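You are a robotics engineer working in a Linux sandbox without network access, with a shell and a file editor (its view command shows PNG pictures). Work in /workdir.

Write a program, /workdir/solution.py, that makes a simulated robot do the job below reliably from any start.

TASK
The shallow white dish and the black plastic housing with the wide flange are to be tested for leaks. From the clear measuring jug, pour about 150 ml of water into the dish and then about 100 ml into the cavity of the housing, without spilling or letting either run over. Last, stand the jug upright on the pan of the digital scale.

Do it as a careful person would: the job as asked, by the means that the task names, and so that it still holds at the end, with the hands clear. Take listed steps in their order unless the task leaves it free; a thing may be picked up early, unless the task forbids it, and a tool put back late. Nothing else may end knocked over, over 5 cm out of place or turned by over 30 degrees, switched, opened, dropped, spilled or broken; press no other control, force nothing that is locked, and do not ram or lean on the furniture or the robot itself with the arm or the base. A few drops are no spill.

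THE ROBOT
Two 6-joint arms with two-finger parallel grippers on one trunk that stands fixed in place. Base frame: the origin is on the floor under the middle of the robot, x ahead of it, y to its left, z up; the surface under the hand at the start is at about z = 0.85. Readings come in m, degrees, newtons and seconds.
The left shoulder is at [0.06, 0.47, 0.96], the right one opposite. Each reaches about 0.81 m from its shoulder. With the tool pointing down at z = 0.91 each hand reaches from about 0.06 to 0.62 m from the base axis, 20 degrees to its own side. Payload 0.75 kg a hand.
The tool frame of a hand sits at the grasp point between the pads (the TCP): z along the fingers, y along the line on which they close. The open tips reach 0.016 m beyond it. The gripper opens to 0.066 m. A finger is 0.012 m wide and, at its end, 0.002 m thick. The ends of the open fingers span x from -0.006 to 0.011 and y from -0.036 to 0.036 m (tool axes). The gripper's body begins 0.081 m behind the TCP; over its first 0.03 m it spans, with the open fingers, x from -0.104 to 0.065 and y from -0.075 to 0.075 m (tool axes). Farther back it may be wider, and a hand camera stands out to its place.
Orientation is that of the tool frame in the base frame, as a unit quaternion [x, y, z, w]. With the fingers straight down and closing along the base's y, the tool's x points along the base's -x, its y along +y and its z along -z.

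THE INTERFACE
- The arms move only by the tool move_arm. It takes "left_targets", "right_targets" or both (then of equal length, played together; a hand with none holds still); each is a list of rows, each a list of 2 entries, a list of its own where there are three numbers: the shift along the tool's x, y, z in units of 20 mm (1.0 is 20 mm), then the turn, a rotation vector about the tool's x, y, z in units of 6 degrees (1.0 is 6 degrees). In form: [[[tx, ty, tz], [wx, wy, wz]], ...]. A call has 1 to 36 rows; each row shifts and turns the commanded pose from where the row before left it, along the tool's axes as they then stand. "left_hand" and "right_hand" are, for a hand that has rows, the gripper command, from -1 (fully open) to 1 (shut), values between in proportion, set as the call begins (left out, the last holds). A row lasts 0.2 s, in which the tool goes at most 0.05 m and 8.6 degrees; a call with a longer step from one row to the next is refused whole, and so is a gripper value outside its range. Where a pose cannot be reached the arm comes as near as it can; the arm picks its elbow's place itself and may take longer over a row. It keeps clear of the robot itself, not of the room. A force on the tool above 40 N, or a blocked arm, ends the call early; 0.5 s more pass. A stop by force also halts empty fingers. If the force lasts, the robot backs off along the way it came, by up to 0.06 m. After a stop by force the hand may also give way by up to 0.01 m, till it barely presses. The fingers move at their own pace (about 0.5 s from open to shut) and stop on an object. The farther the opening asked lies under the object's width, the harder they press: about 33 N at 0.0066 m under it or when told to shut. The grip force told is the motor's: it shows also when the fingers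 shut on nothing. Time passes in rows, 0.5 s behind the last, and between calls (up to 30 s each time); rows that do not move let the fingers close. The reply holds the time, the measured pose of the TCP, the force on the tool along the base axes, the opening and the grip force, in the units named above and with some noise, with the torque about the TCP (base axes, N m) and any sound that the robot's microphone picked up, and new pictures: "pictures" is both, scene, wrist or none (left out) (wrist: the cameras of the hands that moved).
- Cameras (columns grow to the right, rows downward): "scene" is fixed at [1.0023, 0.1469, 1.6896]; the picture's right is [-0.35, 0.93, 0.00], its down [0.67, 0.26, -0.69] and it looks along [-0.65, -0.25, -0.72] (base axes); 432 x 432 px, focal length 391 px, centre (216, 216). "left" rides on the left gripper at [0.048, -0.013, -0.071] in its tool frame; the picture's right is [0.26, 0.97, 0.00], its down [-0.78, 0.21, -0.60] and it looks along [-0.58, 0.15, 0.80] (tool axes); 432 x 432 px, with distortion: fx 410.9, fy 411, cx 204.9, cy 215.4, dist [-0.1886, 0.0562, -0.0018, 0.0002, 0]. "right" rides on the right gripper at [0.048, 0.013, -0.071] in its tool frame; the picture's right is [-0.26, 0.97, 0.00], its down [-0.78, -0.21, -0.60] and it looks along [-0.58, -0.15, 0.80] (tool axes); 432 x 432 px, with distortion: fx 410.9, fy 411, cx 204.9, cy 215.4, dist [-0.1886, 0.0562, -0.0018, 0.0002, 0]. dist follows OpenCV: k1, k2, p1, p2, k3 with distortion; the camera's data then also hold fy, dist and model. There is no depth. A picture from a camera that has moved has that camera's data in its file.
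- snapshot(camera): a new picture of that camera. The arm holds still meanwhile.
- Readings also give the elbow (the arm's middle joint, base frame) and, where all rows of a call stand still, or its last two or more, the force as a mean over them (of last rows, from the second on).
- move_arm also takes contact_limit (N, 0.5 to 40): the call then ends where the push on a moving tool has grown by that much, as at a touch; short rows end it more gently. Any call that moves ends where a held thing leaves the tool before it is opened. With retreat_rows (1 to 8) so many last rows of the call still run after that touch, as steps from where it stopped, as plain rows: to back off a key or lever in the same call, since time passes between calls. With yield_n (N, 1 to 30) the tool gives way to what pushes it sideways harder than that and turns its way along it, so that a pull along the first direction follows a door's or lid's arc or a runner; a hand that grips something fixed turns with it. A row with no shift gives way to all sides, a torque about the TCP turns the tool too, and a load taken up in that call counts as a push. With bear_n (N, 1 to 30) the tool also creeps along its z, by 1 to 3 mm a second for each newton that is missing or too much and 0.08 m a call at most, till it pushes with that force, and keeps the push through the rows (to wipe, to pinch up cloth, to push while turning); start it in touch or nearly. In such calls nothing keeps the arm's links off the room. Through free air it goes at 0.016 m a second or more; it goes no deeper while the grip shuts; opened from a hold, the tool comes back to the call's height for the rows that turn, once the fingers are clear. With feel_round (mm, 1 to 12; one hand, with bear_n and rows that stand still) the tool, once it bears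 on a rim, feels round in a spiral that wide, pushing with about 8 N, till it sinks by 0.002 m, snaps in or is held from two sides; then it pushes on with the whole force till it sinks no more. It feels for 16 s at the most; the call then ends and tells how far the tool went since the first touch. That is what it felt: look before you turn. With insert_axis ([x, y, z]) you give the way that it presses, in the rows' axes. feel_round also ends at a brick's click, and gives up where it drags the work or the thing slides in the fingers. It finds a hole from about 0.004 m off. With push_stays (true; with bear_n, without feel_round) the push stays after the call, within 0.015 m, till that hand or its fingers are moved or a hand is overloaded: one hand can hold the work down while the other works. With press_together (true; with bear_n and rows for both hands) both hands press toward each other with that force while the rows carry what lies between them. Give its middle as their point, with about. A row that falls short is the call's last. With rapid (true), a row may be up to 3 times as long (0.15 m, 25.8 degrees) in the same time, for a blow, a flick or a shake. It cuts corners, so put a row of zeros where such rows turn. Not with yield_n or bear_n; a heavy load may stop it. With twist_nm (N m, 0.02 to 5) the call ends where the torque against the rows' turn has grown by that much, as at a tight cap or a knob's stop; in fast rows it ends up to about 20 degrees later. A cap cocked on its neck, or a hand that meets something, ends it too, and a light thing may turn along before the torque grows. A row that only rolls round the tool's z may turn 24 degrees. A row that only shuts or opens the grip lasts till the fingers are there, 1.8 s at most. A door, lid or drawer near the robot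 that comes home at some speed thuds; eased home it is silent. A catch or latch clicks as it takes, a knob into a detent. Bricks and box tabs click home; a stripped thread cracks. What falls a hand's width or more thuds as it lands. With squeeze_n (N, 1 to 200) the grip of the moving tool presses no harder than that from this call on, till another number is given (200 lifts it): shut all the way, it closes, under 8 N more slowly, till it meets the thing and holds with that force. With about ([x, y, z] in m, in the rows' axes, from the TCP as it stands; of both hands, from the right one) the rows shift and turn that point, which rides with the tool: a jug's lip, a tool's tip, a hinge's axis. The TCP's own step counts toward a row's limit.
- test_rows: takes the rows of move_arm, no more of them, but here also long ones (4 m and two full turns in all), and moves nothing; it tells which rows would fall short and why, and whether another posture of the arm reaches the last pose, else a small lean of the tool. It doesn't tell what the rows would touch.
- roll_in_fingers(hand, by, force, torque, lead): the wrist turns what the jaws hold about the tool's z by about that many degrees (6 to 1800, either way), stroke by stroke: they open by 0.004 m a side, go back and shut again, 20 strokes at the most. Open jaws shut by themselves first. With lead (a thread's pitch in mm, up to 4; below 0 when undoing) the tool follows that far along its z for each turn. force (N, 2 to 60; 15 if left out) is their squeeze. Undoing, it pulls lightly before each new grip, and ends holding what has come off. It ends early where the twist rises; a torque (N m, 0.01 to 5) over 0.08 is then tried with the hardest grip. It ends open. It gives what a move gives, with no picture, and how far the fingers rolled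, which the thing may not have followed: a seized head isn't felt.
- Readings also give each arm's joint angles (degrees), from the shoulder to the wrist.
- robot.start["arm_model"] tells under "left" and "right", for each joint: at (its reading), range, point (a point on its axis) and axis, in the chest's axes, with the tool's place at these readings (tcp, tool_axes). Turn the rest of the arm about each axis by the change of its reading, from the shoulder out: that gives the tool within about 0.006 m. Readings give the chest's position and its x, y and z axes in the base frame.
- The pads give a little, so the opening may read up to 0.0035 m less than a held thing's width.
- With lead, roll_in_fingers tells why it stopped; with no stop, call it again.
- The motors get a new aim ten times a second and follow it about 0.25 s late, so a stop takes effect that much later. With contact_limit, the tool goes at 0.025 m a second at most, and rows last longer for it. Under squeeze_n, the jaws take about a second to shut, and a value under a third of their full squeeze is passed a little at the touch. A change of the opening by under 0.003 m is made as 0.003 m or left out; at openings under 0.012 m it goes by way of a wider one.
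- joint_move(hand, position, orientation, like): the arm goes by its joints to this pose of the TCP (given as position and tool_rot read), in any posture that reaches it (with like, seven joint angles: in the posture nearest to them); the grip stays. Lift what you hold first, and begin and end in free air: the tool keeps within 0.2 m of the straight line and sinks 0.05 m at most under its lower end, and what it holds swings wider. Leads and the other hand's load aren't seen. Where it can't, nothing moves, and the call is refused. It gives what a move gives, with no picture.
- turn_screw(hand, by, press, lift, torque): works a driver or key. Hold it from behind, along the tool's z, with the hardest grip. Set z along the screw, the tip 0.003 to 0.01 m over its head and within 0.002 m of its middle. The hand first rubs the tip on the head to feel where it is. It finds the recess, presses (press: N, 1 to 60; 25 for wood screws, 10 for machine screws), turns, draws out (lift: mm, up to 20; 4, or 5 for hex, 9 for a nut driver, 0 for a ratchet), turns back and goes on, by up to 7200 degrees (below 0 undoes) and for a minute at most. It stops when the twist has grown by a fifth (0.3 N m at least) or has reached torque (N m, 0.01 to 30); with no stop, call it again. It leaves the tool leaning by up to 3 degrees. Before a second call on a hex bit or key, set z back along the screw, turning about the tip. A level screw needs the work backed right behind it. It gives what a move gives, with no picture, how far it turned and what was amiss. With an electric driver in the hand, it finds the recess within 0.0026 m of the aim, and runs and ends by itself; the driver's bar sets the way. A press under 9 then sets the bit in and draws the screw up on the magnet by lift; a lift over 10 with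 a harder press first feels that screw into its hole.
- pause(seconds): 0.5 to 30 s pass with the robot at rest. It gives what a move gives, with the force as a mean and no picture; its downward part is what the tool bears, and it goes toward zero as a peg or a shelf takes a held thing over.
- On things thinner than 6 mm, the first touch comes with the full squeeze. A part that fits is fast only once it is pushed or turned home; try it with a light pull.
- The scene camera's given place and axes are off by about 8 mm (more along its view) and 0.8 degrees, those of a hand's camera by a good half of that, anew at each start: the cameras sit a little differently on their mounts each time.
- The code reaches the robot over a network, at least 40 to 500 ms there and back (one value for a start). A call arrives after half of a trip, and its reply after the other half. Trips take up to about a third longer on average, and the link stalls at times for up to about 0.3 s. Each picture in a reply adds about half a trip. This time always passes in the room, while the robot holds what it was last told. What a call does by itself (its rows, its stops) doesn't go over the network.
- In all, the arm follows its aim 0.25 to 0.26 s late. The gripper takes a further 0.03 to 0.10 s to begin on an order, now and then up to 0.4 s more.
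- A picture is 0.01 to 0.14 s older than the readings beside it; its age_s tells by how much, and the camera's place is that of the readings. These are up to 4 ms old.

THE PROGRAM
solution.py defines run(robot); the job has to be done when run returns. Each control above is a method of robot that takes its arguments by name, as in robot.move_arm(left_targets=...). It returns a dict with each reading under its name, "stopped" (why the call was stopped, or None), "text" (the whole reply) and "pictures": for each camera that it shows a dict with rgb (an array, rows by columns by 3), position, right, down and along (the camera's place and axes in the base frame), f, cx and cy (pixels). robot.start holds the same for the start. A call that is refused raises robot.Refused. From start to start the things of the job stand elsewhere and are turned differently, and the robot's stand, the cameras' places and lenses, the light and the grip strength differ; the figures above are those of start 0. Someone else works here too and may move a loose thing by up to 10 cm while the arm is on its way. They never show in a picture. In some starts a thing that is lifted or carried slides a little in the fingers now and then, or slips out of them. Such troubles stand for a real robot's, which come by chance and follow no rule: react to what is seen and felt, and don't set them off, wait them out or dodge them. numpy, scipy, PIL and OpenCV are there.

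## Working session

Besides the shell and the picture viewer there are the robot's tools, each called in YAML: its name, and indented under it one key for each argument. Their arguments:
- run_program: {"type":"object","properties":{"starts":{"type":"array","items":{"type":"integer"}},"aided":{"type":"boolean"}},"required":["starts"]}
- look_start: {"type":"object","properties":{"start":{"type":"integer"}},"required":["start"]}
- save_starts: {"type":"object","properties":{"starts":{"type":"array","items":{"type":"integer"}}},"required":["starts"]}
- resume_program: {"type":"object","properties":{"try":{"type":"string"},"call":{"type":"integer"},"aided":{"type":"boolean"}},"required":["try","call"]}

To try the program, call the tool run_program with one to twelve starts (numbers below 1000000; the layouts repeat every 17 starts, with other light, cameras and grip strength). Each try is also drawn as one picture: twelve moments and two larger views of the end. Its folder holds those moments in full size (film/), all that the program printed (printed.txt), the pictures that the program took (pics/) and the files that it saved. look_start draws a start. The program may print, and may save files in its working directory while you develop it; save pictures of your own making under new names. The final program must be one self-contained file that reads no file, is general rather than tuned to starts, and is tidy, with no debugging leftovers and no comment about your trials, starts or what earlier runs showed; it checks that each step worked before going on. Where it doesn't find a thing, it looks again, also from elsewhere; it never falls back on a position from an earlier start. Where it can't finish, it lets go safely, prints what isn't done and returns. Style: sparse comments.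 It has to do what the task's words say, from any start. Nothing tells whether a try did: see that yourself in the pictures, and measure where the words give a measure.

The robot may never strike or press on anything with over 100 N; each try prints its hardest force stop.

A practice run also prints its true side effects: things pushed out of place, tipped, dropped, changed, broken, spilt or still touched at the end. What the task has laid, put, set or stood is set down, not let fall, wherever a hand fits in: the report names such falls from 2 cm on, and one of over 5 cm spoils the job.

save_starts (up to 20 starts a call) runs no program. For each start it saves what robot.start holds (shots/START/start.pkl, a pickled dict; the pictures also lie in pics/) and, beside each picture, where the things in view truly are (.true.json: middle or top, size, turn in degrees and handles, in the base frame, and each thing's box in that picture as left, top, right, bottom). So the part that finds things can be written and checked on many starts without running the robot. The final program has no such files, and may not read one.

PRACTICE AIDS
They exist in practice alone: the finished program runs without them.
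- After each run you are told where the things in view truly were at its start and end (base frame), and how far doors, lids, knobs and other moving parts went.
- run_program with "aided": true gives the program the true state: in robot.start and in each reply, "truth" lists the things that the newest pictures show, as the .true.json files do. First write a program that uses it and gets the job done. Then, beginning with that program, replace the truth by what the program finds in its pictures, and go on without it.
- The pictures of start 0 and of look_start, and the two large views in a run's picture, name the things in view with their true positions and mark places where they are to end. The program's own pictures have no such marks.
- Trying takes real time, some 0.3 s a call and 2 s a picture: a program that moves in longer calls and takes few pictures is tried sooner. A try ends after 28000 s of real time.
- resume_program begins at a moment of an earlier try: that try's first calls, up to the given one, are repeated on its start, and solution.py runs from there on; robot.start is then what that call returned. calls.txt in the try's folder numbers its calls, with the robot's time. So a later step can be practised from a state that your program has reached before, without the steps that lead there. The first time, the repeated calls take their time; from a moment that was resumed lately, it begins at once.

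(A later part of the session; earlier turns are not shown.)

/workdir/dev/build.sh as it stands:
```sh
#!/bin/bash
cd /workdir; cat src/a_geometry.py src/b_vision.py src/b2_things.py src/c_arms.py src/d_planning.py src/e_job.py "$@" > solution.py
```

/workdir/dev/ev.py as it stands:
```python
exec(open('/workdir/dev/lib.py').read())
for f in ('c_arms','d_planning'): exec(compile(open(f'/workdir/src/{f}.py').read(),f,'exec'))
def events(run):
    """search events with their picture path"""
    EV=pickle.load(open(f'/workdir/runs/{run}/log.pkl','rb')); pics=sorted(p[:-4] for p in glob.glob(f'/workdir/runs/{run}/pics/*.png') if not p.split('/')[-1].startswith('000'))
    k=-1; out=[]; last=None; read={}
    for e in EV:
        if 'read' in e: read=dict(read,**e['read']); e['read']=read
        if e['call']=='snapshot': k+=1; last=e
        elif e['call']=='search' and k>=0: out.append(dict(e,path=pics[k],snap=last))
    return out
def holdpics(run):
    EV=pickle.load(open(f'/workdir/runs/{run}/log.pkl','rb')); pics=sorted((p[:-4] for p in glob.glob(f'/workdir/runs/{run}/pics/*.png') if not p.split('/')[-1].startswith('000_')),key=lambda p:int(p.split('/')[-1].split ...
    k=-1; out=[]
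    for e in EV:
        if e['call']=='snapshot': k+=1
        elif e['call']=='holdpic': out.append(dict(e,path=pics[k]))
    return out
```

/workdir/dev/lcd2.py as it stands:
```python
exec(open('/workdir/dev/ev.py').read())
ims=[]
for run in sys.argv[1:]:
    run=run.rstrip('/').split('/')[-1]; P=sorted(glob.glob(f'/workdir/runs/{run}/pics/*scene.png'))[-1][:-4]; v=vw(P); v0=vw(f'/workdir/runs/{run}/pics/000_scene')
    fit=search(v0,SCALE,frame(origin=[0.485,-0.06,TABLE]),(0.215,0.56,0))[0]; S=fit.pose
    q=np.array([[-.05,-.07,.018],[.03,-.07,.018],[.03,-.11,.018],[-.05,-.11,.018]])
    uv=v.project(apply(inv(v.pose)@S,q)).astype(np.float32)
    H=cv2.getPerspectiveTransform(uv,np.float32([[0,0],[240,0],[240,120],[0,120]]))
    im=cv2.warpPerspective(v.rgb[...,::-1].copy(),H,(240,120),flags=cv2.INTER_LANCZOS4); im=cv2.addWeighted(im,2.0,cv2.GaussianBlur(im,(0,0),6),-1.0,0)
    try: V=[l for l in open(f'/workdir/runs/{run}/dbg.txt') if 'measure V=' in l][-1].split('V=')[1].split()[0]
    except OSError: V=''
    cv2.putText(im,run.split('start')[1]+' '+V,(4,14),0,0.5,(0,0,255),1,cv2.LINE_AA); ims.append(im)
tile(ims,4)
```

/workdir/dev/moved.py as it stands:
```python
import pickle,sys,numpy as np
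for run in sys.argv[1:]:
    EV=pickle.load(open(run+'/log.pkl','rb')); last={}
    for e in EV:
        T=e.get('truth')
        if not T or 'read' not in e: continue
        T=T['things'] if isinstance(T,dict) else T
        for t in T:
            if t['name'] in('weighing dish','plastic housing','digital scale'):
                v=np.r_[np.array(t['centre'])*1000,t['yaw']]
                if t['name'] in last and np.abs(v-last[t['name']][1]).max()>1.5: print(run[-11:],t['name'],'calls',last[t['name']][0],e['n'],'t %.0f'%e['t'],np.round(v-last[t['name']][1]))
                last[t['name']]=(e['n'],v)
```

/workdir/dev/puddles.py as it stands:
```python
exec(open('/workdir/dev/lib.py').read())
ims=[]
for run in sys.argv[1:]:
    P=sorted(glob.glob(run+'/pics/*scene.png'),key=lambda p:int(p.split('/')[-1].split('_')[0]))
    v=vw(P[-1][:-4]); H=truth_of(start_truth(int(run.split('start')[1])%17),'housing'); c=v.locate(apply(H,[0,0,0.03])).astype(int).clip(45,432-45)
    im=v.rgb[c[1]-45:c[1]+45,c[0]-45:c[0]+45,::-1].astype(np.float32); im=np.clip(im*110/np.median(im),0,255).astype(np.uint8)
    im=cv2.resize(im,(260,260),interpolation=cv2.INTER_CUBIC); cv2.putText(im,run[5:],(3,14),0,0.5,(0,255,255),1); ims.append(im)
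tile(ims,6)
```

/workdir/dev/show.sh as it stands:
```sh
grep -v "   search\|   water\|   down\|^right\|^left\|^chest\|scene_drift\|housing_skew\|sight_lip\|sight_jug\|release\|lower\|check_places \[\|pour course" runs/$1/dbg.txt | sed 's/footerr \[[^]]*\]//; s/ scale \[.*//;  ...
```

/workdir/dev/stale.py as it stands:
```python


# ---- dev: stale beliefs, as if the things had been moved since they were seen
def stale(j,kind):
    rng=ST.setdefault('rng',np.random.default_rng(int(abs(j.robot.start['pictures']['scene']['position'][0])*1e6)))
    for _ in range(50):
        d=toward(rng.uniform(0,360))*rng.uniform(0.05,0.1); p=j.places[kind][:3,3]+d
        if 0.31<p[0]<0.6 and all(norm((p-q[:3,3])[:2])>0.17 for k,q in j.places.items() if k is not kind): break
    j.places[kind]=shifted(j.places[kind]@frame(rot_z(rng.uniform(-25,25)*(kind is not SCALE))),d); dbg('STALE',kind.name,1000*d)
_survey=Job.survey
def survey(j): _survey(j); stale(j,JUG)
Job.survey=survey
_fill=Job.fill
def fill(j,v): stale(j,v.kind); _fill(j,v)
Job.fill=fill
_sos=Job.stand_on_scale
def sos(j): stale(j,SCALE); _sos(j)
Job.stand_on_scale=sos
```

run_program:
  starts: [107,108,109,111,112,115,116,117,102]
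  aided: true

```text
start 107: the program ran to its end; ended at 298 s after 183 calls; force stops 0; side effects: none; picture: runs/032_start107/film.png
truly, at the start (base frame, m): measuring jug middle [0.364, -0.318, 0.922], turned -81.0 degrees; weighing dish middle [0.57, -0.125, 0.861], turned -17.0 degrees; plastic housing middle [0.37, 0.298, 0.9], turned -46.0 degrees; digital scale pan top [0.325, -0.029, 0.868], turned 0.0 degrees; digital scale middle [0.325, -0.047, 0.859], turned 0.0 degrees; digital scale tare button middle [0.38, -0.133, 0.869], slid to -0.0 (shut 0.0, open 0.002)
truly, at the end (base frame, m): measuring jug middle [0.329, -0.02, 0.94], turned 83.0 degrees; weighing dish middle [0.57, -0.125, 0.861], turned -17.0 degrees; plastic housing middle [0.37, 0.298, 0.9], turned -46.0 degrees; digital scale pan top [0.325, -0.029, 0.868], turned 0.0 degrees; round part middle [0.349, 0.691, 0.884], turned -150.0 degrees; digital scale tare button middle [0.38, -0.133, 0.869], slid to -0.0 (shut 0.0, open 0.002); round part middle [0.515, 0.691, 0.884], turned -160.0 degrees
truly, parts that move: digital scale tare button slides from 0 (shut) to 2 (open) mm: -0 at the start, -0 to -0 on the way, -0 at the end; first chain link turns from -4 (shut) to 46 (open) degrees: 1.5 at the start, 1.5 to 1.5 on the way, 1.5 at the end; twelfth chain link turns from -4 (shut) to 46 (open) degrees: -0 at the start, -0 to -0 on the way, -0 at the end; eleventh chain link turns from -4 (shut) to 46 (open) degrees: -0 at the start, -0 to -0 on the way, -0 at the end; last chain link turns from -4 (shut) to 46 (open) degrees: -0 at the start, -0 to -0 on the way, -0 at the end; tenth chain link turns from -4 (shut) to 46 (open) degrees: 0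 at the start, 0 to 0 on the way, 0 at the end; ninth chain link turns from -4 (shut) to 46 (open) degrees: 0 at the start, 0 to 0 on the way, 0 at the end; second chain link turns from -4 (shut) to 46 (open) degrees: -1.7 at the start, -1.7 to -1.7 on the way, -1.7 at the end
dish: 156 ml
housing: 94 ml
Done.

start 108: the program ran to its end; ended at 455 s after 242 calls; force stops 0; side effects: none; picture: runs/032_start108/film.png
truly, at the start (base frame, m): measuring jug middle [0.382, -0.427, 0.922], turned -87.0 degrees; weighing dish middle [0.563, -0.099, 0.861], turned 170.0 degrees; plastic housing middle [0.355, 0.13, 0.9], turned -85.0 degrees; digital scale pan top [0.325, -0.093, 0.868], turned 0.0 degrees; digital scale tare button middle [0.38, -0.197, 0.869], slid to -0.0 (shut 0.0, open 0.002); digital scale middle [0.325, -0.111, 0.859], turned 0.0 degrees
truly, at the end (base frame, m): measuring jug middle [0.338, -0.09, 0.94], turned 12.0 degrees; weighing dish middle [0.563, -0.099, 0.861], turned 170.0 degrees; plastic housing middle [0.355, 0.13, 0.9], turned -85.0 degrees; digital scale pan top [0.325, -0.093, 0.868], turned 0.0 degrees; digital scale tare button middle [0.38, -0.197, 0.869], slid to -0.0 (shut 0.0, open 0.002); digital scale middle [0.325, -0.111, 0.859], turned 0.0 degrees
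truly, parts that move: digital scale tare button slides from 0 (shut) to 2 (open) mm: -0 at the start, -0 to -0 on the way, -0 at the end; gauge button slides from 0 (shut) to 4 (open) mm: -0 at the start, -0 to -0 on the way, -0 at the end; left stake button slides from 0 (shut) to 4 (open) mm: -0 at the start, -0 to -0 on the way, -0 at the end; read button slides from 0 (shut) to 4 (open) mm: -0 at the start, -0 to -0 on the way, -0 at the end; clamp switch turns from 0 (shut) to 60 (open) degrees: 0 at the start, 0 to 0 on the way, 0 at the end; count button slides from 0 (shut) to 4 (open) mm: -0 at the start, -0 to -0 on the way, -0 at the end; last chain link turns from -4 (shut) to 46 (open) degrees: -0 at the start, -0 to -0 on the way, -0 at the end; twelfth chain link turns from -4 (shut) to 46 (open) degrees: -0 at the start, -0 to -0 on the way, -0 at the end
dish: 153 ml
housing: 96 ml
Done.

start 109: the program ran to its end; ended at 372 s after 189 calls; force stops 0; side effects: none; picture: runs/032_start109/film.png
truly, at the start (base frame, m): measuring jug middle [0.504, -0.264, 0.922], turned -73.0 degrees; weighing dish middle [0.561, -0.034, 0.861], turned -90.0 degrees; plastic housing middle [0.504, 0.206, 0.9], turned 0.0 degrees; digital scale pan top [0.375, -0.021, 0.868], turned 0.0 degrees; digital scale tare button middle [0.43, -0.125, 0.869], slid to -0.0 (shut 0.0, open 0.002); digital scale middle [0.375, -0.039, 0.859], turned 0.0 degrees
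truly, at the end (base frame, m): measuring jug middle [0.375, -0.028, 0.94], turned 55.0 degrees; weighing dish middle [0.561, -0.034, 0.861], turned -90.0 degrees; plastic housing middle [0.504, 0.206, 0.9], turned 0.0 degrees; digital scale pan top [0.375, -0.021, 0.868], turned 0.0 degrees; round part middle [0.399, 0.691, 0.884], turned -150.0 degrees; digital scale tare button middle [0.43, -0.125, 0.869], slid to -0.0 (shut 0.0, open 0.002)
truly, parts that move: digital scale tare button slides from 0 (shut) to 2 (open) mm: -0 at the start, -0 to -0 on the way, -0 at the end; first chain link turns from -4 (shut) to 46 (open) degrees: 1.5 at the start, 1.5 to 1.5 on the way, 1.5 at the end; second chain link turns from -4 (shut) to 46 (open) degrees: -1.7 at the start, -1.7 to -1.7 on the way, -1.7 at the end; last chain link turns from -4 (shut) to 46 (open) degrees: -0 at the start, -0 to -0 on the way, -0 at the end; twelfth chain link turns from -4 (shut) to 46 (open) degrees: -0 at the start, -0 to -0 on the way, -0 at the end; eleventh chain link turns from -4 (shut) to 46 (open) degrees: -0 at the start, -0 to -0 on the way, -0 at the end; ninth chain link turns from -4 (shut) to 46 (open) degrees: 0 at the start, 0 to 0 on the way, 0 at the end; eighth chain link turns from -4 (shut) to 46 (open) degrees: 0 at the start, 0 to 0 on the way, 0 at the end
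dish: 154 ml
housing: 105 ml
Done.

start 111: the program ran to its end; ended at 338 s after 212 calls; force stops 0; side effects: none; picture: runs/032_start111/film.png
truly, at the start (base frame, m): measuring jug middle [0.387, -0.292, 0.922], turned 6.0 degrees; weighing dish middle [0.596, -0.081, 0.861], turned -100.0 degrees; plastic housing middle [0.346, 0.32, 0.9], turned -118.0 degrees; digital scale pan top [0.325, -0.048, 0.868], turned 0.0 degrees; digital scale middle [0.325, -0.066, 0.859], turned 0.0 degrees; digital scale tare button middle [0.38, -0.152, 0.869], slid to -0.0 (shut 0.0, open 0.002)
truly, at the end (base frame, m): measuring jug middle [0.321, -0.04, 0.94], turned 58.0 degrees; weighing dish middle [0.596, -0.081, 0.861], turned -100.0 degrees; plastic housing middle [0.346, 0.32, 0.9], turned -118.0 degrees; digital scale pan top [0.325, -0.048, 0.868], turned 0.0 degrees; digital scale tare button middle [0.38, -0.152, 0.869], slid to -0.0 (shut 0.0, open 0.002); gauge button middle [0.54, -0.705, 0.915], slid to -0.0 (shut 0.0, open 0.004)
truly, parts that move: digital scale tare button slides from 0 (shut) to 2 (open) mm: -0 at the start, -0 to -0 on the way, -0 at the end; last chain link turns from -4 (shut) to 46 (open) degrees: -0 at the start, -0 to -0 on the way, -0 at the end; twelfth chain link turns from -4 (shut) to 46 (open) degrees: -0 at the start, -0 to -0 on the way, -0 at the end; eleventh chain link turns from -4 (shut) to 46 (open) degrees: -0 at the start, -0 to -0 on the way, -0 at the end; ninth chain link turns from -4 (shut) to 46 (open) degrees: 0 at the start, 0 to 0 on the way, 0 at the end; eighth chain link turns from -4 (shut) to 46 (open) degrees: 0 at the start, 0 to 0 on the way, 0 at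 the end; first chain link turns from -4 (shut) to 46 (open) degrees: 1.5 at the start, 1.5 to 1.5 on the way, 1.5 at the end; seventh chain link turns from -4 (shut) to 46 (open) degrees: -0 at the start, -0 to -0 on the way, -0 at the end
dish: 156 ml
housing: 103 ml
Done.

start 112: the program ran to its end; ended at 341 s after 204 calls; force stops 0; side effects: none; picture: runs/032_start112/film.png
truly, at the start (base frame, m): measuring jug middle [0.377, -0.451, 0.922], turned -44.0 degrees; weighing dish middle [0.62, -0.129, 0.861], turned -49.0 degrees; plastic housing middle [0.362, 0.223, 0.9], turned 168.0 degrees; digital scale pan top [0.325, -0.13, 0.868], turned 0.0 degrees; digital scale tare button middle [0.38, -0.234, 0.869], slid to -0.0 (shut 0.0, open 0.002); digital scale middle [0.325, -0.148, 0.859], turned 0.0 degrees
truly, at the end (base frame, m): measuring jug middle [0.344, -0.121, 0.94], turned 17.0 degrees; weighing dish middle [0.62, -0.129, 0.861], turned -49.0 degrees; plastic housing middle [0.362, 0.223, 0.9], turned 168.0 degrees; digital scale pan top [0.325, -0.13, 0.868], turned 0.0 degrees; digital scale tare button middle [0.38, -0.234, 0.869], slid to -0.0 (shut 0.0, open 0.002); round part middle [0.349, 0.691, 0.884], turned -150.0 degrees; digital scale middle [0.325, -0.148, 0.859], turned 0.0 degrees; round part middle [0.515, 0.691, 0.884], turned -160.0 degrees
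truly, parts that move: digital scale tare button slides from 0 (shut) to 2 (open) mm: -0 at the start, -0 to -0 on the way, -0 at the end; gauge button slides from 0 (shut) to 4 (open) mm: -0 at the start, -0 to -0 on the way, -0 at the end; read button slides from 0 (shut) to 4 (open) mm: -0 at the start, -0 to -0 on the way, -0 at the end; clamp switch turns from 0 (shut) to 60 (open) degrees: 0 at the start, 0 to 0 on the way, 0 at the end; last chain link turns from -4 (shut) to 46 (open) degrees: -0 at the start, -0 to -0 on the way, -0 at the end; twelfth chain link turns from -4 (shut) to 46 (open) degrees: -0 at the start, -0 to -0 on the way, -0 at the end; count button slides from 0 (shut) to 4 (open) mm: -0 at the start, -0 to -0 on the way, -0 at the end; eleventh chain link turns from -4 (shut) to 46 (open) degrees: -0 at the start, -0 to -0 on the way, -0 at the end
dish: 147 ml
housing: 104 ml
Done.

start 115: the program ran to its end; ended at 309 s after 157 calls; force stops 0; side effects: none; picture: runs/032_start115/film.png
truly, at the start (base frame, m): measuring jug middle [0.33, -0.34, 0.922], turned -100.0 degrees; weighing dish middle [0.534, -0.063, 0.861], turned -176.0 degrees; plastic housing middle [0.322, 0.255, 0.9], turned 144.0 degrees; digital scale pan top [0.325, -0.012, 0.868], turned 0.0 degrees; digital scale tare button middle [0.38, -0.116, 0.869], slid to -0.0 (shut 0.0, open 0.002); digital scale middle [0.325, -0.03, 0.859], turned 0.0 degrees
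truly, at the end (base frame, m): measuring jug middle [0.344, -0.013, 0.94], turned 70.0 degrees; weighing dish middle [0.534, -0.063, 0.861], turned -176.0 degrees; plastic housing middle [0.322, 0.255, 0.9], turned 144.0 degrees; digital scale pan top [0.325, -0.012, 0.868], turned 0.0 degrees; digital scale tare button middle [0.38, -0.116, 0.869], slid to -0.0 (shut 0.0, open 0.002); digital scale middle [0.325, -0.03, 0.859], turned 0.0 degrees; round part middle [0.349, 0.741, 0.884], turned -150.0 degrees
truly, parts that move: digital scale tare button slides from 0 (shut) to 2 (open) mm: -0 at the start, -0 to -0 on the way, -0 at the end; gauge button slides from 0 (shut) to 4 (open) mm: -0 at the start, -0 to -0 on the way, -0 at the end; last chain link turns from -4 (shut) to 46 (open) degrees: -0 at the start, -0 to -0 on the way, -0 at the end; twelfth chain link turns from -4 (shut) to 46 (open) degrees: -0 at the start, -0 to -0 on the way, -0 at the end; eleventh chain link turns from -4 (shut) to 46 (open) degrees: -0 at the start, -0 to -0 on the way, -0 at the end; tenth chain link turns from -4 (shut) to 46 (open) degrees: 0 at the start, 0 to 0 on the way, 0 at the end; first chain link turns from -4 (shut) to 46 (open) degrees: 1.5 at the start, 1.5 to 1.5 on the way, 1.5 at the end; ninth chain link turns from -4 (shut) to 46 (open) degrees: 0 at the start, 0 to 0 on the way, 0 at the end
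dish: 150 ml
housing: 96 ml
Done.

start 116: the program ran to its end; ended at 333 s after 207 calls; force stops 0; side effects: none; picture: runs/032_start116/film.png
truly, at the start (base frame, m): measuring jug middle [0.379, -0.4, 0.922], turned -72.0 degrees; weighing dish middle [0.638, -0.21, 0.861], turned 119.0 degrees; plastic housing middle [0.366, 0.224, 0.9], turned -58.0 degrees; digital scale pan top [0.325, -0.138, 0.868], turned 0.0 degrees; digital scale tare button middle [0.38, -0.242, 0.869], slid to -0.0 (shut 0.0, open 0.002); round part middle [0.349, 0.591, 0.884], turned -150.0 degrees; digital scale middle [0.325, -0.156, 0.859], turned 0.0 degrees; round part middle [0.516, 0.591, 0.884], turned -160.0 degrees; infeed tray middle [0.43, 0.673, 0.862], turned -90.0 degrees; round part middle [0.349, 0.758, 0.884], turned -135.0 degrees
truly, at the end (base frame, m): measuring jug middle [0.33, -0.133, 0.94], turned 36.0 degrees; weighing dish middle [0.638, -0.21, 0.861], turned 119.0 degrees; plastic housing middle [0.366, 0.224, 0.9], turned -58.0 degrees; digital scale pan top [0.325, -0.138, 0.868], turned 0.0 degrees; round part middle [0.349, 0.591, 0.884], turned -150.0 degrees; digital scale tare button middle [0.38, -0.242, 0.869], slid to -0.0 (shut 0.0, open 0.002); digital scale middle [0.325, -0.156, 0.859], turned 0.0 degrees; round part middle [0.516, 0.591, 0.884], turned -160.0 degrees; infeed tray middle [0.43, 0.673, 0.862], turned -90.0 degrees; round part middle [0.349, 0.758, 0.884], turned -135.0 degrees
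truly, parts that move: digital scale tare button slides from 0 (shut) to 2 (open) mm: -0 at the start, -0 to -0 on the way, -0 at the end; first chain link turns from -4 (shut) to 46 (open) degrees: 1.5 at the start, 1.5 to 1.5 on the way, 1.5 at the end; second chain link turns from -4 (shut) to 46 (open) degrees: -1.7 at the start, -1.7 to -1.7 on the way, -1.7 at the end; eleventh chain link turns from -4 (shut) to 46 (open) degrees: -0 at the start, -0 to -0 on the way, -0 at the end; tenth chain link turns from -4 (shut) to 46 (open) degrees: 0 at the start, 0 to 0 on the way, 0 at the end; twelfth chain link turns from -4 (shut) to 46 (open) degrees: -0 at the start, -0 to -0 on the way, -0 at the end; ninth chain link turns from -4 (shut) to 46 (open) degrees: 0 at the start, 0 to 0 on the way, 0 at the end; last chain link turns from -4 (shut) to 46 (open) degrees: -0 at the start, -0 to -0 on the way, -0 at the end
dish: 147 ml
housing: 98 ml
Done.

start 117: the program ran to its end; ended at 458 s after 250 calls; force stops 0; side effects: none; picture: runs/032_start117/film.png
truly, at the start (base frame, m): measuring jug middle [0.399, -0.28, 0.922], turned -156.0 degrees; weighing dish middle [0.581, -0.032, 0.861], turned 179.0 degrees; plastic housing middle [0.358, 0.301, 0.9], turned 36.0 degrees; digital scale pan top [0.325, 0.043, 0.868], turned 0.0 degrees; digital scale tare button middle [0.38, -0.061, 0.869], slid to -0.0 (shut 0.0, open 0.002); digital scale middle [0.325, 0.025, 0.859], turned 0.0 degrees
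truly, at the end (base frame, m): measuring jug middle [0.334, 0.05, 0.94], turned 58.0 degrees; weighing dish middle [0.581, -0.032, 0.861], turned 179.0 degrees; plastic housing middle [0.358, 0.301, 0.9], turned 36.0 degrees; digital scale pan top [0.325, 0.043, 0.868], turned 0.0 degrees; gauge button middle [0.54, -0.655, 0.915], slid to -0.0 (shut 0.0, open 0.004)
truly, parts that move: digital scale tare button slides from 0 (shut) to 2 (open) mm: -0 at the start, -0 to -0 on the way, -0 at the end; last chain link turns from -4 (shut) to 46 (open) degrees: -0 at the start, -0 to -0 on the way, -0 at the end; twelfth chain link turns from -4 (shut) to 46 (open) degrees: -0 at the start, -0 to -0 on the way, -0 at the end; eleventh chain link turns from -4 (shut) to 46 (open) degrees: -0 at the start, -0 to -0 on the way, -0 at the end; swing clamp turns from 0 (shut) to 90 (open) degrees: 0 at the start, 0 to 0 on the way, 0 at the end; tenth chain link turns from -4 (shut) to 46 (open) degrees: 0 at the start, 0 to 0 on the way, 0 at the end; ninth chain link turns from -4 (shut) to 46 (open) degrees: 0 at the start, 0 to 0 on the way, 0 at the end; first chain link turns from -4 (shut) to 46 (open) degrees: 1.5 at the start, 1.5 to 1.5 on the way, 1.5 at the end
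dish: 152 ml
housing: 95 ml
Done.

start 102: the program ran to its end; ended at 362 s after 210 calls; force stops 0; side effects: none; picture: runs/032_start102/film.png
truly, at the start (base frame, m): measuring jug middle [0.482, -0.369, 0.922], turned 17.0 degrees; weighing dish middle [0.602, -0.134, 0.861], turned 88.0 degrees; plastic housing middle [0.363, 0.225, 0.9], turned 31.0 degrees; digital scale pan top [0.325, -0.127, 0.868], turned 0.0 degrees; digital scale tare button middle [0.38, -0.231, 0.869], slid to -0.0 (shut 0.0, open 0.002); digital scale middle [0.325, -0.145, 0.859], turned 0.0 degrees
truly, at the end (base frame, m): measuring jug middle [0.346, -0.118, 0.94], turned 12.0 degrees; weighing dish middle [0.602, -0.134, 0.861], turned 88.0 degrees; plastic housing middle [0.363, 0.225, 0.9], turned 31.0 degrees; digital scale pan top [0.325, -0.127, 0.868], turned 0.0 degrees; digital scale tare button middle [0.38, -0.231, 0.869], slid to -0.0 (shut 0.0, open 0.002); digital scale middle [0.325, -0.145, 0.859], turned 0.0 degrees
truly, parts that move: digital scale tare button slides from 0 (shut) to 2 (open) mm: -0 at the start, -0 to -0 on the way, -0 at the end; last chain link turns from -4 (shut) to 46 (open) degrees: -0 at the start, -0 to -0 on the way, -0 at the end; twelfth chain link turns from -4 (shut) to 46 (open) degrees: -0 at the start, -0 to -0 on the way, -0 at the end; eleventh chain link turns from -4 (shut) to 46 (open) degrees: -0 at the start, -0 to -0 on the way, -0 at the end; tenth chain link turns from -4 (shut) to 46 (open) degrees: 0 at the start, 0 to 0 on the way, 0 at the end; ninth chain link turns from -4 (shut) to 46 (open) degrees: 0 at the start, 0 to 0 on the way, 0 at the end; first chain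 link turns from -4 (shut) to 46 (open) degrees: 1.5 at the start, 1.5 to 1.5 on the way, 1.5 at the end; eighth chain link turns from -4 (shut) to 46 (open) degrees: 0 at the start, 0 to 0 on the way, 0 at the end
dish: 152 ml
housing: 102 ml
Done.
```

```bash
cd /workdir; python dev/moved.py runs/032_* | cut -c1-150; for r in runs/032_*; do echo $(basename $r) $(sh dev/show.sh $(basename $r) | grep -o "measure V=[0-9.]*" | sed 's/measure V=//' | tr '\n' ' ') '|' $(sh dev/show.sh $(basename $r) | grep TOP | grep -o "mouth.*lipz [0-9]*" | sed 's/mouth//; s/lipz/z/' | tr '\n' ' '); done; python dev/lcd2.py runs/032_*; cp /tmp/a.png /tmp/b.png; python dev/puddles.py runs/032_*; python -c "
import cv2,numpy as np
a,b=cv2.imread('/tmp/a.png'),cv2.imread('/tmp/b.png'); print(a.shape,b.shape); w=1600
f=lambda x: cv2.resize(x,(w,int(x.shape[0]*w/x.shape[1])))
cv2.imwrite('/tmp/a.png',np.vstack([f(a),f(b)]))"
```

```text
032_start102 309.8 172.9 158.1 152.6 50.8 | [14.3 32.7] z 93 [ 6.9 37.8] z 97 [27.8 0.3] z 109
032_start107 316.9 161.2 163.3 68.9 | [29.1 54.7] z 106 [14.4 -6.4] z 118
032_start108 333.5 331.9 180.0 174.8 78.4 | [ 42.3 -39.6] z 100 [ 42.1 -40.1] z 78 [ 9.9 -7.2] z 122
032_start109 322.1 322.7 274.1 169.1 166.2 61.0 | [ 18. -49.6] z 114 [ 10.1 -48.5] z 118 [29.1 -8.4] z 117
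032_start111 298.8 142.6 140.3 37.4 | [39.2 25.7] z 73 [24.3 -2.2] z 115
032_start112 326.1 178.6 173.1 69.2 | [ 0.1 51.8] z 107 [16.3 -2.6] z 113
032_start115 323.5 273.5 173.7 173.6 77.7 | [ 17.1 -20.2] z 114 [ 16.9 -35.8] z 96 [20.8 -1.3] z 121
032_start116 313.9 166.8 163.7 65.4 | [11.1 25.1] z 103 [34.3 -8.5] z 113
032_start117 323.9 325.2 324.1 184.8 172.1 170.0 74.5 | [-5.1 39.7] z 124 [26.3 -9.2] z 113
(520, 1560, 3) (360, 960, 3)
```

View /tmp/a.png

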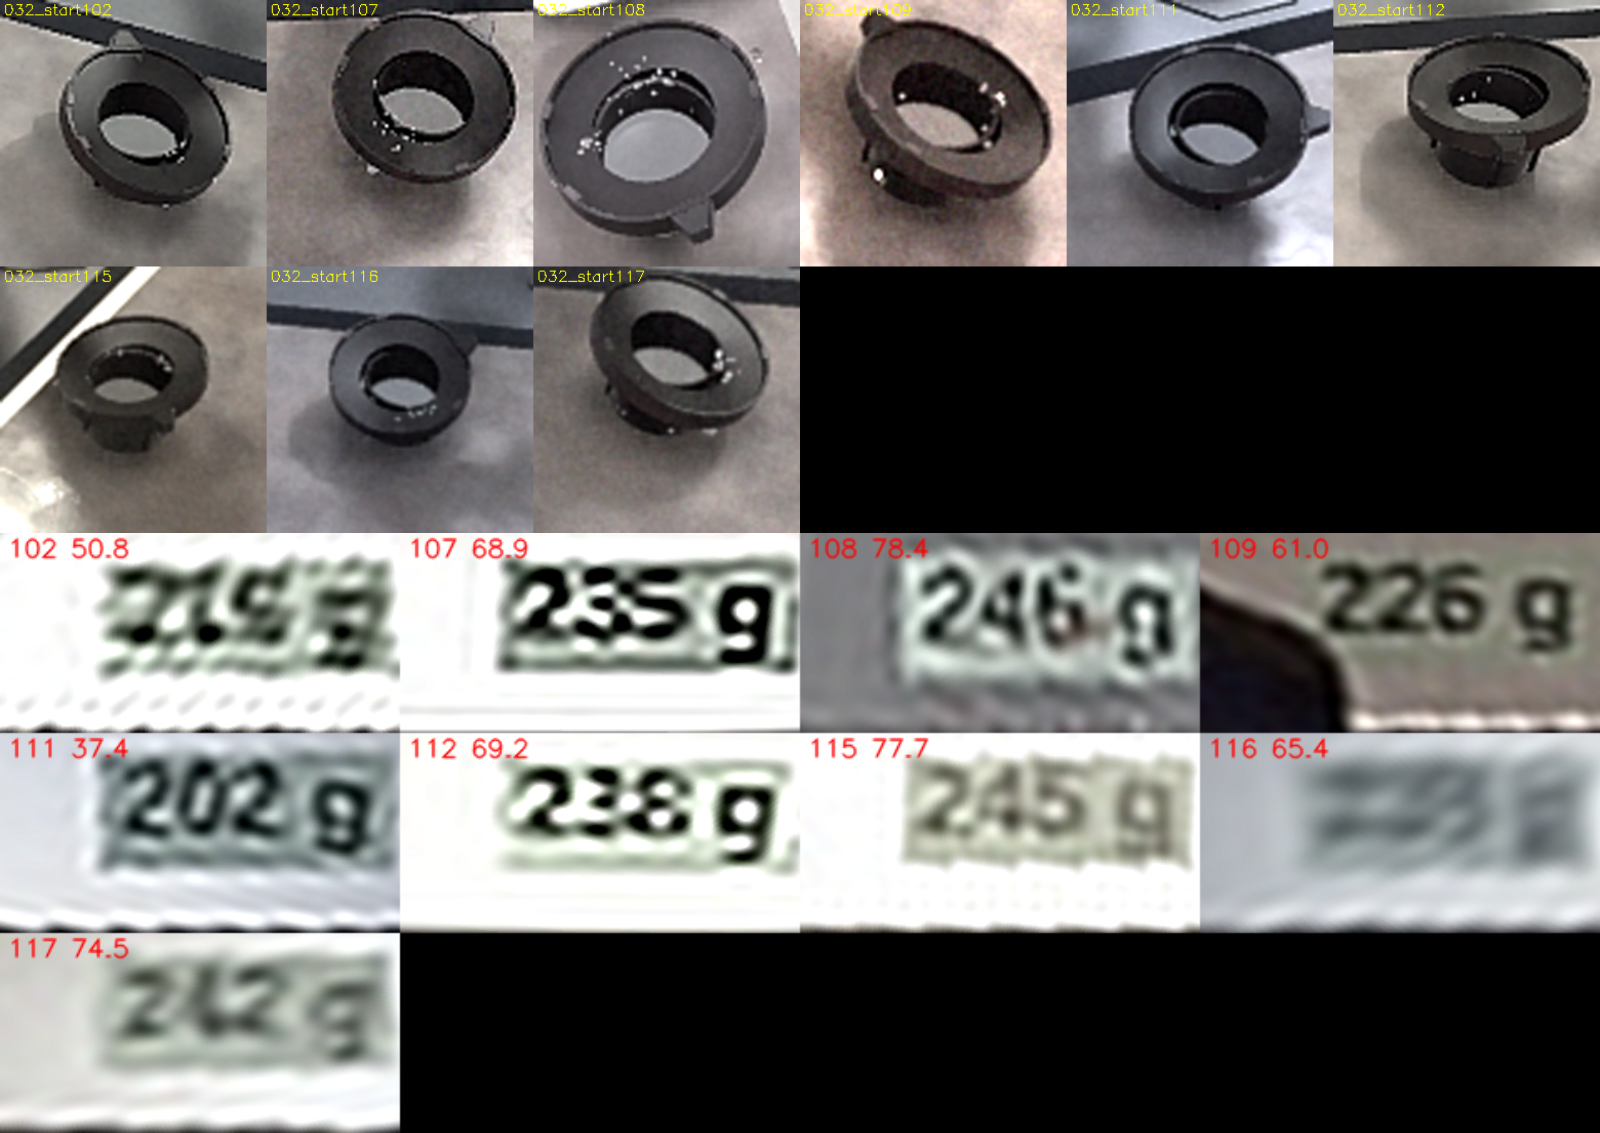

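```bash
cd /workdir && cp -r src /tmp/src_032 && sh dev/build.sh dev/log.py dev/stale.py && python -c "import solution"
```

```text
(no output)
```

run_program:
  starts: [120,121,122,123,127,130,131,135]
  aided: true

```text
start 120: the program ran to its end; ended at 437 s after 255 calls; force stops 0; side effects: none; picture: runs/033_start120/film.png
truly, at the start (base frame, m): measuring jug middle [0.324, -0.396, 0.922], turned 60.0 degrees; weighing dish middle [0.553, -0.159, 0.861], turned -89.0 degrees; plastic housing middle [0.416, 0.126, 0.9], turned 125.0 degrees; digital scale pan top [0.325, -0.117, 0.868], turned 0.0 degrees; digital scale tare button middle [0.38, -0.221, 0.869], slid to -0.0 (shut 0.0, open 0.002); digital scale middle [0.325, -0.135, 0.859], turned 0.0 degrees
truly, at the end (base frame, m): measuring jug middle [0.337, -0.118, 0.94], turned -63.0 degrees; weighing dish middle [0.553, -0.159, 0.861], turned -89.0 degrees; plastic housing middle [0.416, 0.126, 0.9], turned 125.0 degrees; digital scale pan top [0.325, -0.117, 0.868], turned 0.0 degrees; digital scale tare button middle [0.38, -0.221, 0.869], slid to -0.0 (shut 0.0, open 0.002); digital scale middle [0.325, -0.135, 0.859], turned 0.0 degrees
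truly, parts that move: digital scale tare button slides from 0 (shut) to 2 (open) mm: -0 at the start, -0 to -0 on the way, -0 at the end; last chain link turns from -4 (shut) to 46 (open) degrees: -0 at the start, -0 to -0 on the way, -0 at the end; twelfth chain link turns from -4 (shut) to 46 (open) degrees: -0 at the start, -0 to -0 on the way, -0 at the end; tenth chain link turns from -4 (shut) to 46 (open) degrees: 0 at the start, 0 to 0 on the way, 0 at the end; ninth chain link turns from -4 (shut) to 46 (open) degrees: 0 at the start, 0 to 0 on the way, 0 at the end; first chain link turns from -4 (shut) to 46 (open) degrees: 1.5 at the start, 1.5 to 1.5 on the way, 1.5 at the end; eighth chain link turns from -4 (shut) to 46 (open) degrees: 0 at the start, 0 to 0 on the way, 0 at the end; slide carriage slides from 0 (shut) to 308 (open) mm: -0 at the start, -0 to -0 on the way, -0 at the end
again: the dish has been moved
dish: 148 ml
again: the housing has been moved
housing: 103 ml
again: the scale has been moved
Done.

start 121: the program ran to its end; ended at 560 s after 305 calls; force stops 0; side effects: none; picture: runs/033_start121/film.png
truly, at the start (base frame, m): measuring jug middle [0.443, -0.46, 0.922], turned 47.0 degrees; weighing dish middle [0.549, -0.12, 0.861], turned -96.0 degrees; plastic housing middle [0.4, 0.102, 0.9], turned 15.0 degrees; digital scale pan top [0.325, -0.107, 0.868], turned 0.0 degrees; digital scale tare button middle [0.38, -0.211, 0.869], slid to -0.0 (shut 0.0, open 0.002); digital scale middle [0.325, -0.125, 0.859], turned 0.0 degrees; round part middle [0.349, 0.691, 0.884], turned -150.0 degrees; round part middle [0.516, 0.691, 0.884], turned -160.0 degrees; infeed tray middle [0.43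, 0.773, 0.862], turned -90.0 degrees
truly, at the end (base frame, m): measuring jug middle [0.339, -0.118, 0.94], turned -58.0 degrees; weighing dish middle [0.549, -0.12, 0.861], turned -96.0 degrees; plastic housing middle [0.4, 0.102, 0.9], turned 15.0 degrees; digital scale pan top [0.325, -0.107, 0.868], turned 0.0 degrees; digital scale tare button middle [0.38, -0.211, 0.869], slid to -0.0 (shut 0.0, open 0.002); round part middle [0.349, 0.691, 0.884], turned -150.0 degrees; digital scale middle [0.325, -0.125, 0.859], turned 0.0 degrees
truly, parts that move: digital scale tare button slides from 0 (shut) to 2 (open) mm: -0 at the start, -0 to -0 on the way, -0 at the end; left stake button slides from 0 (shut) to 4 (open) mm: -0 at the start, -0 to -0 on the way, -0 at the end; last chain link turns from -4 (shut) to 46 (open) degrees: -0 at the start, -0 to -0 on the way, -0 at the end; clamp switch turns from 0 (shut) to 60 (open) degrees: 0 at the start, 0 to 0 on the way, 0 at the end; twelfth chain link turns from -4 (shut) to 46 (open) degrees: -0 at the start, -0 to -0 on the way, -0 at the end; eleventh chain link turns from -4 (shut) to 46 (open) degrees: -0 at the start, -0 to -0 on the way, -0 at the end; first chain link turns from -4 (shut) to 46 (open) degrees: 1.5 at the start, 1.5 to 1.5 on the way, 1.5 at the end; second chain link turns from -4 (shut) to 46 (open) degrees: -1.7 at the start, -1.7 to -1.7 on the way, -1.7 at the end
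again: the dish has been moved
dish: 150 ml
again: the housing has been moved
housing: 101 ml
again: the scale has been moved
Done.

start 122: the program ran to its end; ended at 411 s after 250 calls; force stops 0; side effects: none; picture: runs/033_start122/film.png
truly, at the start (base frame, m): measuring jug middle [0.356, -0.384, 0.922], turned -155.0 degrees; weighing dish middle [0.553, -0.141, 0.861], turned -81.0 degrees; plastic housing middle [0.41, 0.171, 0.9], turned -22.0 degrees; digital scale pan top [0.325, -0.13, 0.868], turned 0.0 degrees; digital scale tare button middle [0.38, -0.234, 0.869], slid to -0.0 (shut 0.0, open 0.002); digital scale middle [0.325, -0.148, 0.859], turned 0.0 degrees; round part middle [0.349, 0.691, 0.884], turned -150.0 degrees; round part middle [0.516, 0.691, 0.884], turned -160.0 degrees; infeed tray middle [0.43, 0.773, 0.862], turned -90.0 degrees
truly, at the end (base frame, m): measuring jug middle [0.341, -0.139, 0.94], turned -58.0 degrees; weighing dish middle [0.553, -0.141, 0.861], turned -81.0 degrees; plastic housing middle [0.41, 0.171, 0.9], turned -22.0 degrees; digital scale pan top [0.325, -0.13, 0.868], turned 0.0 degrees; digital scale tare button middle [0.38, -0.234, 0.869], slid to -0.0 (shut 0.0, open 0.002); round part middle [0.349, 0.691, 0.884], turned -150.0 degrees; digital scale middle [0.325, -0.148, 0.859], turned 0.0 degrees
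truly, parts that move: digital scale tare button slides from 0 (shut) to 2 (open) mm: -0 at the start, -0 to -0 on the way, -0 at the end; last chain link turns from -4 (shut) to 46 (open) degrees: -0 at the start, -0 to -0 on the way, -0 at the end; twelfth chain link turns from -4 (shut) to 46 (open) degrees: -0 at the start, -0 to -0 on the way, -0 at the end; eleventh chain link turns from -4 (shut) to 46 (open) degrees: -0 at the start, -0 to -0 on the way, -0 at the end; first chain link turns from -4 (shut) to 46 (open) degrees: 1.5 at the start, 1.5 to 1.5 on the way, 1.5 at the end; second chain link turns from -4 (shut) to 46 (open) degrees: -1.7 at the start, -1.7 to -1.7 on the way, -1.7 at the end; third chain link turns from -4 (shut) to 46 (open) degrees: 44.4 at the start, 44.4 to 44.4 on the way, 44.4 at the end; sixth chain link turns from -4 (shut) to 46 (open) degrees: 44.5 at the start, 44.5 to 44.5 on the way, 44.5 at the end
again: the dish has been moved
dish: 143 ml
again: the housing has been moved
housing: 102 ml
again: the scale has been moved
Done.

start 123: the program ran to its end; ended at 695 s after 303 calls; force stops 0; side effects: none; picture: runs/033_start123/film.png
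truly, at the start (base frame, m): measuring jug middle [0.356, -0.437, 0.922], turned -60.0 degrees; weighing dish middle [0.598, -0.196, 0.861], turned -49.0 degrees; plastic housing middle [0.432, 0.206, 0.9], turned 177.0 degrees; digital scale pan top [0.325, -0.122, 0.868], turned 0.0 degrees; digital scale tare button middle [0.38, -0.226, 0.869], slid to -0.0 (shut 0.0, open 0.002); digital scale middle [0.325, -0.14, 0.859], turned 0.0 degrees; round part middle [0.349, 0.691, 0.884], turned -150.0 degrees; round part middle [0.516, 0.691, 0.884], turned -160.0 degrees; infeed tray middle [0.43, 0.773, 0.862], turned -90.0 degrees
truly, at the end (base frame, m): measuring jug middle [0.354, -0.132, 0.94], turned -58.0 degrees; weighing dish middle [0.598, -0.196, 0.861], turned -49.0 degrees; plastic housing middle [0.432, 0.206, 0.9], turned 177.0 degrees; digital scale pan top [0.325, -0.122, 0.868], turned 0.0 degrees; digital scale tare button middle [0.38, -0.226, 0.869], slid to -0.0 (shut 0.0, open 0.002); digital scale middle [0.325, -0.14, 0.859], turned 0.0 degrees
truly, parts that move: digital scale tare button slides from 0 (shut) to 2 (open) mm: -0 at the start, -0 to -0 on the way, -0 at the end; last chain link turns from -4 (shut) to 46 (open) degrees: -0 at the start, -0 to -0 on the way, -0 at the end; twelfth chain link turns from -4 (shut) to 46 (open) degrees: -0 at the start, -0 to -0 on the way, -0 at the end; eleventh chain link turns from -4 (shut) to 46 (open) degrees: -0 at the start, -0 to -0 on the way, -0 at the end; tenth chain link turns from -4 (shut) to 46 (open) degrees: 0 at the start, 0 to 0 on the way, 0 at the end; first chain link turns from -4 (shut) to 46 (open) degrees: 1.5 at the start, 1.5 to 1.5 on the way, 1.5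 at the end; ninth chain link turns from -4 (shut) to 46 (open) degrees: 0 at the start, 0 to 0 on the way, 0 at the end; second chain link turns from -4 (shut) to 46 (open) degrees: -1.7 at the start, -1.7 to -1.7 on the way, -1.7 at the end
again: the dish has been moved
dish: 144 ml
again: the housing has been moved
housing: 105 ml
again: the scale has been moved
Done.

start 127: the program ran to its end; ended at 621 s after 358 calls; force stops 0; side effects: none; picture: runs/033_start127/film.png
truly, at the start (base frame, m): measuring jug middle [0.405, -0.527, 0.922], turned -102.0 degrees; weighing dish middle [0.567, -0.241, 0.861], turned 148.0 degrees; plastic housing middle [0.37, 0.18, 0.9], turned -98.0 degrees; digital scale pan top [0.325, -0.187, 0.868], turned 0.0 degrees; digital scale tare button middle [0.38, -0.291, 0.869], slid to -0.0 (shut 0.0, open 0.002); round part middle [0.349, 0.641, 0.884], turned -150.0 degrees; digital scale middle [0.325, -0.205, 0.859], turned 0.0 degrees; round part middle [0.515, 0.641, 0.884], turned -160.0 degrees; infeed tray middle [0.43, 0.723, 0.862], turned -90.0 degrees; round part middle [0.349, 0.808, 0.884], turned -135.0 degrees
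truly, at the end (base frame, m): measuring jug middle [0.338, -0.198, 0.94], turned -58.0 degrees; weighing dish middle [0.567, -0.241, 0.861], turned 148.0 degrees; plastic housing middle [0.37, 0.18, 0.9], turned -98.0 degrees; digital scale pan top [0.325, -0.187, 0.868], turned 0.0 degrees; digital scale tare button middle [0.38, -0.291, 0.869], slid to -0.0 (shut 0.0, open 0.002); digital scale middle [0.325, -0.205, 0.859], turned 0.0 degrees
truly, parts that move: digital scale tare button slides from 0 (shut) to 2 (open) mm: -0 at the start, -0 to -0 on the way, -0 at the end; last chain link turns from -4 (shut) to 46 (open) degrees: -0 at the start, -0 to -0 on the way, -0 at the end; twelfth chain link turns from -4 (shut) to 46 (open) degrees: -0 at the start, -0 to -0 on the way, -0 at the end; gauge button slides from 0 (shut) to 4 (open) mm: -0 at the start, -0 to -0 on the way, -0 at the end; left stake button slides from 0 (shut) to 4 (open) mm: -0 at the start, -0 to -0 on the way, -0 at the end; clamp switch turns from 0 (shut) to 60 (open) degrees: 0 at the start, 0 to 0 on the way, 0 at the end; read button slides from 0 (shut) to 4 (open) mm: -0 at the start, -0 to -0 on the way, -0 at the end; eleventh chain link turns from -4 (shut) to 46 (open) degrees: -0 at the start, -0 to -0 on the way, -0 at the end
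again: the dish has been moved
dish: 152 ml
again: the housing has been moved
housing: 103 ml
again: the scale has been moved
Done.

start 130: the program ran to its end; ended at 2387 s after 1252 calls; force stops 0; side effects: jug is still touched; picture: runs/033_start130/film.png
truly, at the start (base frame, m): measuring jug middle [0.417, -0.421, 0.922], turned -114.0 degrees; weighing dish middle [0.562, -0.151, 0.861], turned 89.0 degrees; plastic housing middle [0.458, 0.076, 0.9], turned -175.0 degrees; digital scale pan top [0.325, -0.13, 0.868], turned 0.0 degrees; digital scale middle [0.325, -0.148, 0.859], turned 0.0 degrees; digital scale tare button middle [0.38, -0.234, 0.869], slid to -0.0 (shut 0.0, open 0.002); round part middle [0.349, 0.641, 0.884], turned -150.0 degrees; round part middle [0.515, 0.641, 0.884], turned -160.0 degrees; infeed tray middle [0.43, 0.723, 0.862], turned -90.0 degrees; round part middle [0.349, 0.808, 0.884], turned -135.0 degrees
truly, at the end (base frame, m): measuring jug middle [0.135, 0.01, 0.905], turned 63.0 degrees; weighing dish middle [0.562, -0.151, 0.861], turned 89.0 degrees; plastic housing middle [0.458, 0.076, 0.9], turned -175.0 degrees; digital scale pan top [0.325, -0.13, 0.868], turned 0.0 degrees; digital scale tare button middle [0.38, -0.234, 0.869], slid to -0.0 (shut 0.0, open 0.002); round part middle [0.349, 0.641, 0.884], turned -150.0 degrees; digital scale middle [0.325, -0.148, 0.859], turned 0.0 degrees; round part middle [0.515, 0.641, 0.884], turned -160.0 degrees
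truly, parts that move: digital scale tare button slides from 0 (shut) to 2 (open) mm: -0 at the start, -0 to -0 on the way, -0 at the end; last chain link turns from -4 (shut) to 46 (open) degrees: -0 at the start, -0 to -0 on the way, -0 at the end; twelfth chain link turns from -4 (shut) to 46 (open) degrees: -0 at the start, -0 to -0 on the way, -0 at the end; eleventh chain link turns from -4 (shut) to 46 (open) degrees: -0 at the start, -0 to -0 on the way, -0 at the end; tenth chain link turns from -4 (shut) to 46 (open) degrees: 0 at the start, 0 to 0 on the way, 0 at the end; gauge button slides from 0 (shut) to 4 (open) mm: -0 at the start, -0 to -0 on the way, -0 at the end; left stake button slides from 0 (shut) to 4 (open) mm: -0 at the start, -0 to -0 on the way, -0 at the end; read button slides from 0 (shut) to 4 (open) mm: -0 at the start, -0 to -0 on the way, -0 at the end
again: the dish has been moved
dish: 155 ml
again: the housing has been moved
again: the lip could not be brought over the housing
again: the lip could not be brought over the housing
again: the lip could not be brought over the housing
again: the lip could not be brought over the housing
again: the lip could not be brought over the housing
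again: the lip could not be brought over the housing
again: the lip could not be brought over the housing
again: the lip could not be brought over the housing
again: the lip could not be brought over the housing
again: the lip could not be brought over the housing
again: the lip could not be brought over the housing
Not done (too many attempts): pouring into the housing, standing the jug on the scale

start 131: the program ran to its end; ended at 636 s after 343 calls; force stops 0; side effects: none; picture: runs/033_start131/film.png
truly, at the start (base frame, m): measuring jug middle [0.43, -0.274, 0.922], turned -148.0 degrees; weighing dish middle [0.511, -0.027, 0.861], turned -90.0 degrees; plastic housing middle [0.397, 0.226, 0.9], turned 156.0 degrees; digital scale pan top [0.325, -0.014, 0.868], turned 0.0 degrees; digital scale middle [0.325, -0.032, 0.859], turned 0.0 degrees; digital scale tare button middle [0.38, -0.118, 0.869], slid to -0.0 (shut 0.0, open 0.002)
truly, at the end (base frame, m): measuring jug middle [0.329, -0.017, 0.94], turned -68.0 degrees; weighing dish middle [0.511, -0.027, 0.861], turned -90.0 degrees; plastic housing middle [0.397, 0.226, 0.9], turned 156.0 degrees; digital scale pan top [0.325, -0.014, 0.868], turned 0.0 degrees; digital scale tare button middle [0.38, -0.118, 0.869], slid to -0.0 (shut 0.0, open 0.002)
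truly, parts that move: digital scale tare button slides from 0 (shut) to 2 (open) mm: -0 at the start, -0 to -0 on the way, -0 at the end; last chain link turns from -4 (shut) to 46 (open) degrees: -0 at the start, -0 to -0 on the way, -0 at the end; twelfth chain link turns from -4 (shut) to 46 (open) degrees: -0 at the start, -0 to -0 on the way, -0 at the end; first chain link turns from -4 (shut) to 46 (open) degrees: 1.5 at the start, 1.5 to 1.5 on the way, 1.5 at the end; eleventh chain link turns from -4 (shut) to 46 (open) degrees: -0 at the start, -0 to -0 on the way, -0 at the end; tenth chain link turns from -4 (shut) to 46 (open) degrees: 0 at the start, 0 to 0 on the way, 0 at the end; second chain link turns from -4 (shut) to 46 (open) degrees: -1.7 at the start, -1.7 to -1.7 on the way, -1.7 at the end; ninth chain link turns from -4 (shut) to 46 (open) degrees: 0 at the start, 0 to 0 on the way, 0 at the end
again: the dish has been moved
dish: 145 ml
again: the housing has been moved
housing: 110 ml
again: the scale has been moved
Done.

start 135: the program ran to its end; ended at 236 s after 101 calls; force stops 0; side effects: none; picture: runs/033_start135/film.png
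truly, at the start (base frame, m): measuring jug middle [0.385, -0.459, 0.922], turned 113.0 degrees; weighing dish middle [0.585, -0.2, 0.861], turned -179.0 degrees; plastic housing middle [0.435, 0.08, 0.9], turned -24.0 degrees; digital scale pan top [0.325, -0.124, 0.868], turned 0.0 degrees; digital scale tare button middle [0.38, -0.228, 0.869], slid to -0.0 (shut 0.0, open 0.002); digital scale middle [0.325, -0.142, 0.859], turned 0.0 degrees; round part middle [0.349, 0.641, 0.884], turned -150.0 degrees; round part middle [0.515, 0.641, 0.884], turned -160.0 degrees; infeed tray middle [0.43, 0.723, 0.862], turned -90.0 degrees; round part middle [0.349, 0.808, 0.884], turned -135.0 degrees
truly, at the end (base frame, m): measuring jug middle [0.42, -0.469, 0.922], turned -70.0 degrees; weighing dish middle [0.585, -0.2, 0.861], turned -179.0 degrees; plastic housing middle [0.435, 0.08, 0.9], turned -24.0 degrees; digital scale tare button middle [0.38, -0.228, 0.869], slid to -0.0 (shut 0.0, open 0.002); round part middle [0.349, 0.641, 0.884], turned -150.0 degrees; digital scale middle [0.325, -0.142, 0.859], turned 0.0 degrees; round part middle [0.515, 0.641, 0.884], turned -160.0 degrees
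truly, parts that move: digital scale tare button slides from 0 (shut) to 2 (open) mm: -0 at the start, -0 to -0 on the way, -0 at the end; last chain link turns from -4 (shut) to 46 (open) degrees: -0 at the start, -0 to -0 on the way, -0 at the end; twelfth chain link turns from -4 (shut) to 46 (open) degrees: -0 at the start, -0 to -0 on the way, -0 at the end; eleventh chain link turns from -4 (shut) to 46 (open) degrees: -0 at the start, -0 to -0 on the way, -0 at the end; tenth chain link turns from -4 (shut) to 46 (open) degrees: 0 at the start, 0 to 0 on the way, 0 at the end; ninth chain link turns from -4 (shut) to 46 (open) degrees: 0 at the start, 0 to 0 on the way, 0 at the end; first chain link turns from -4 (shut) to 46 (open) degrees: 1.5 at the start, 1.5 to 1.5 on the way, 1.5 at the end; eighth chain link turns from -4 (shut) to 46 (open) degrees: 0 at the start, 0 to 0 on the way, 0 at the end
again: the dish has been moved
dish: 173 ml
Not done (the place is out of reach): pouring into the housing, standing the jug on the scale
```

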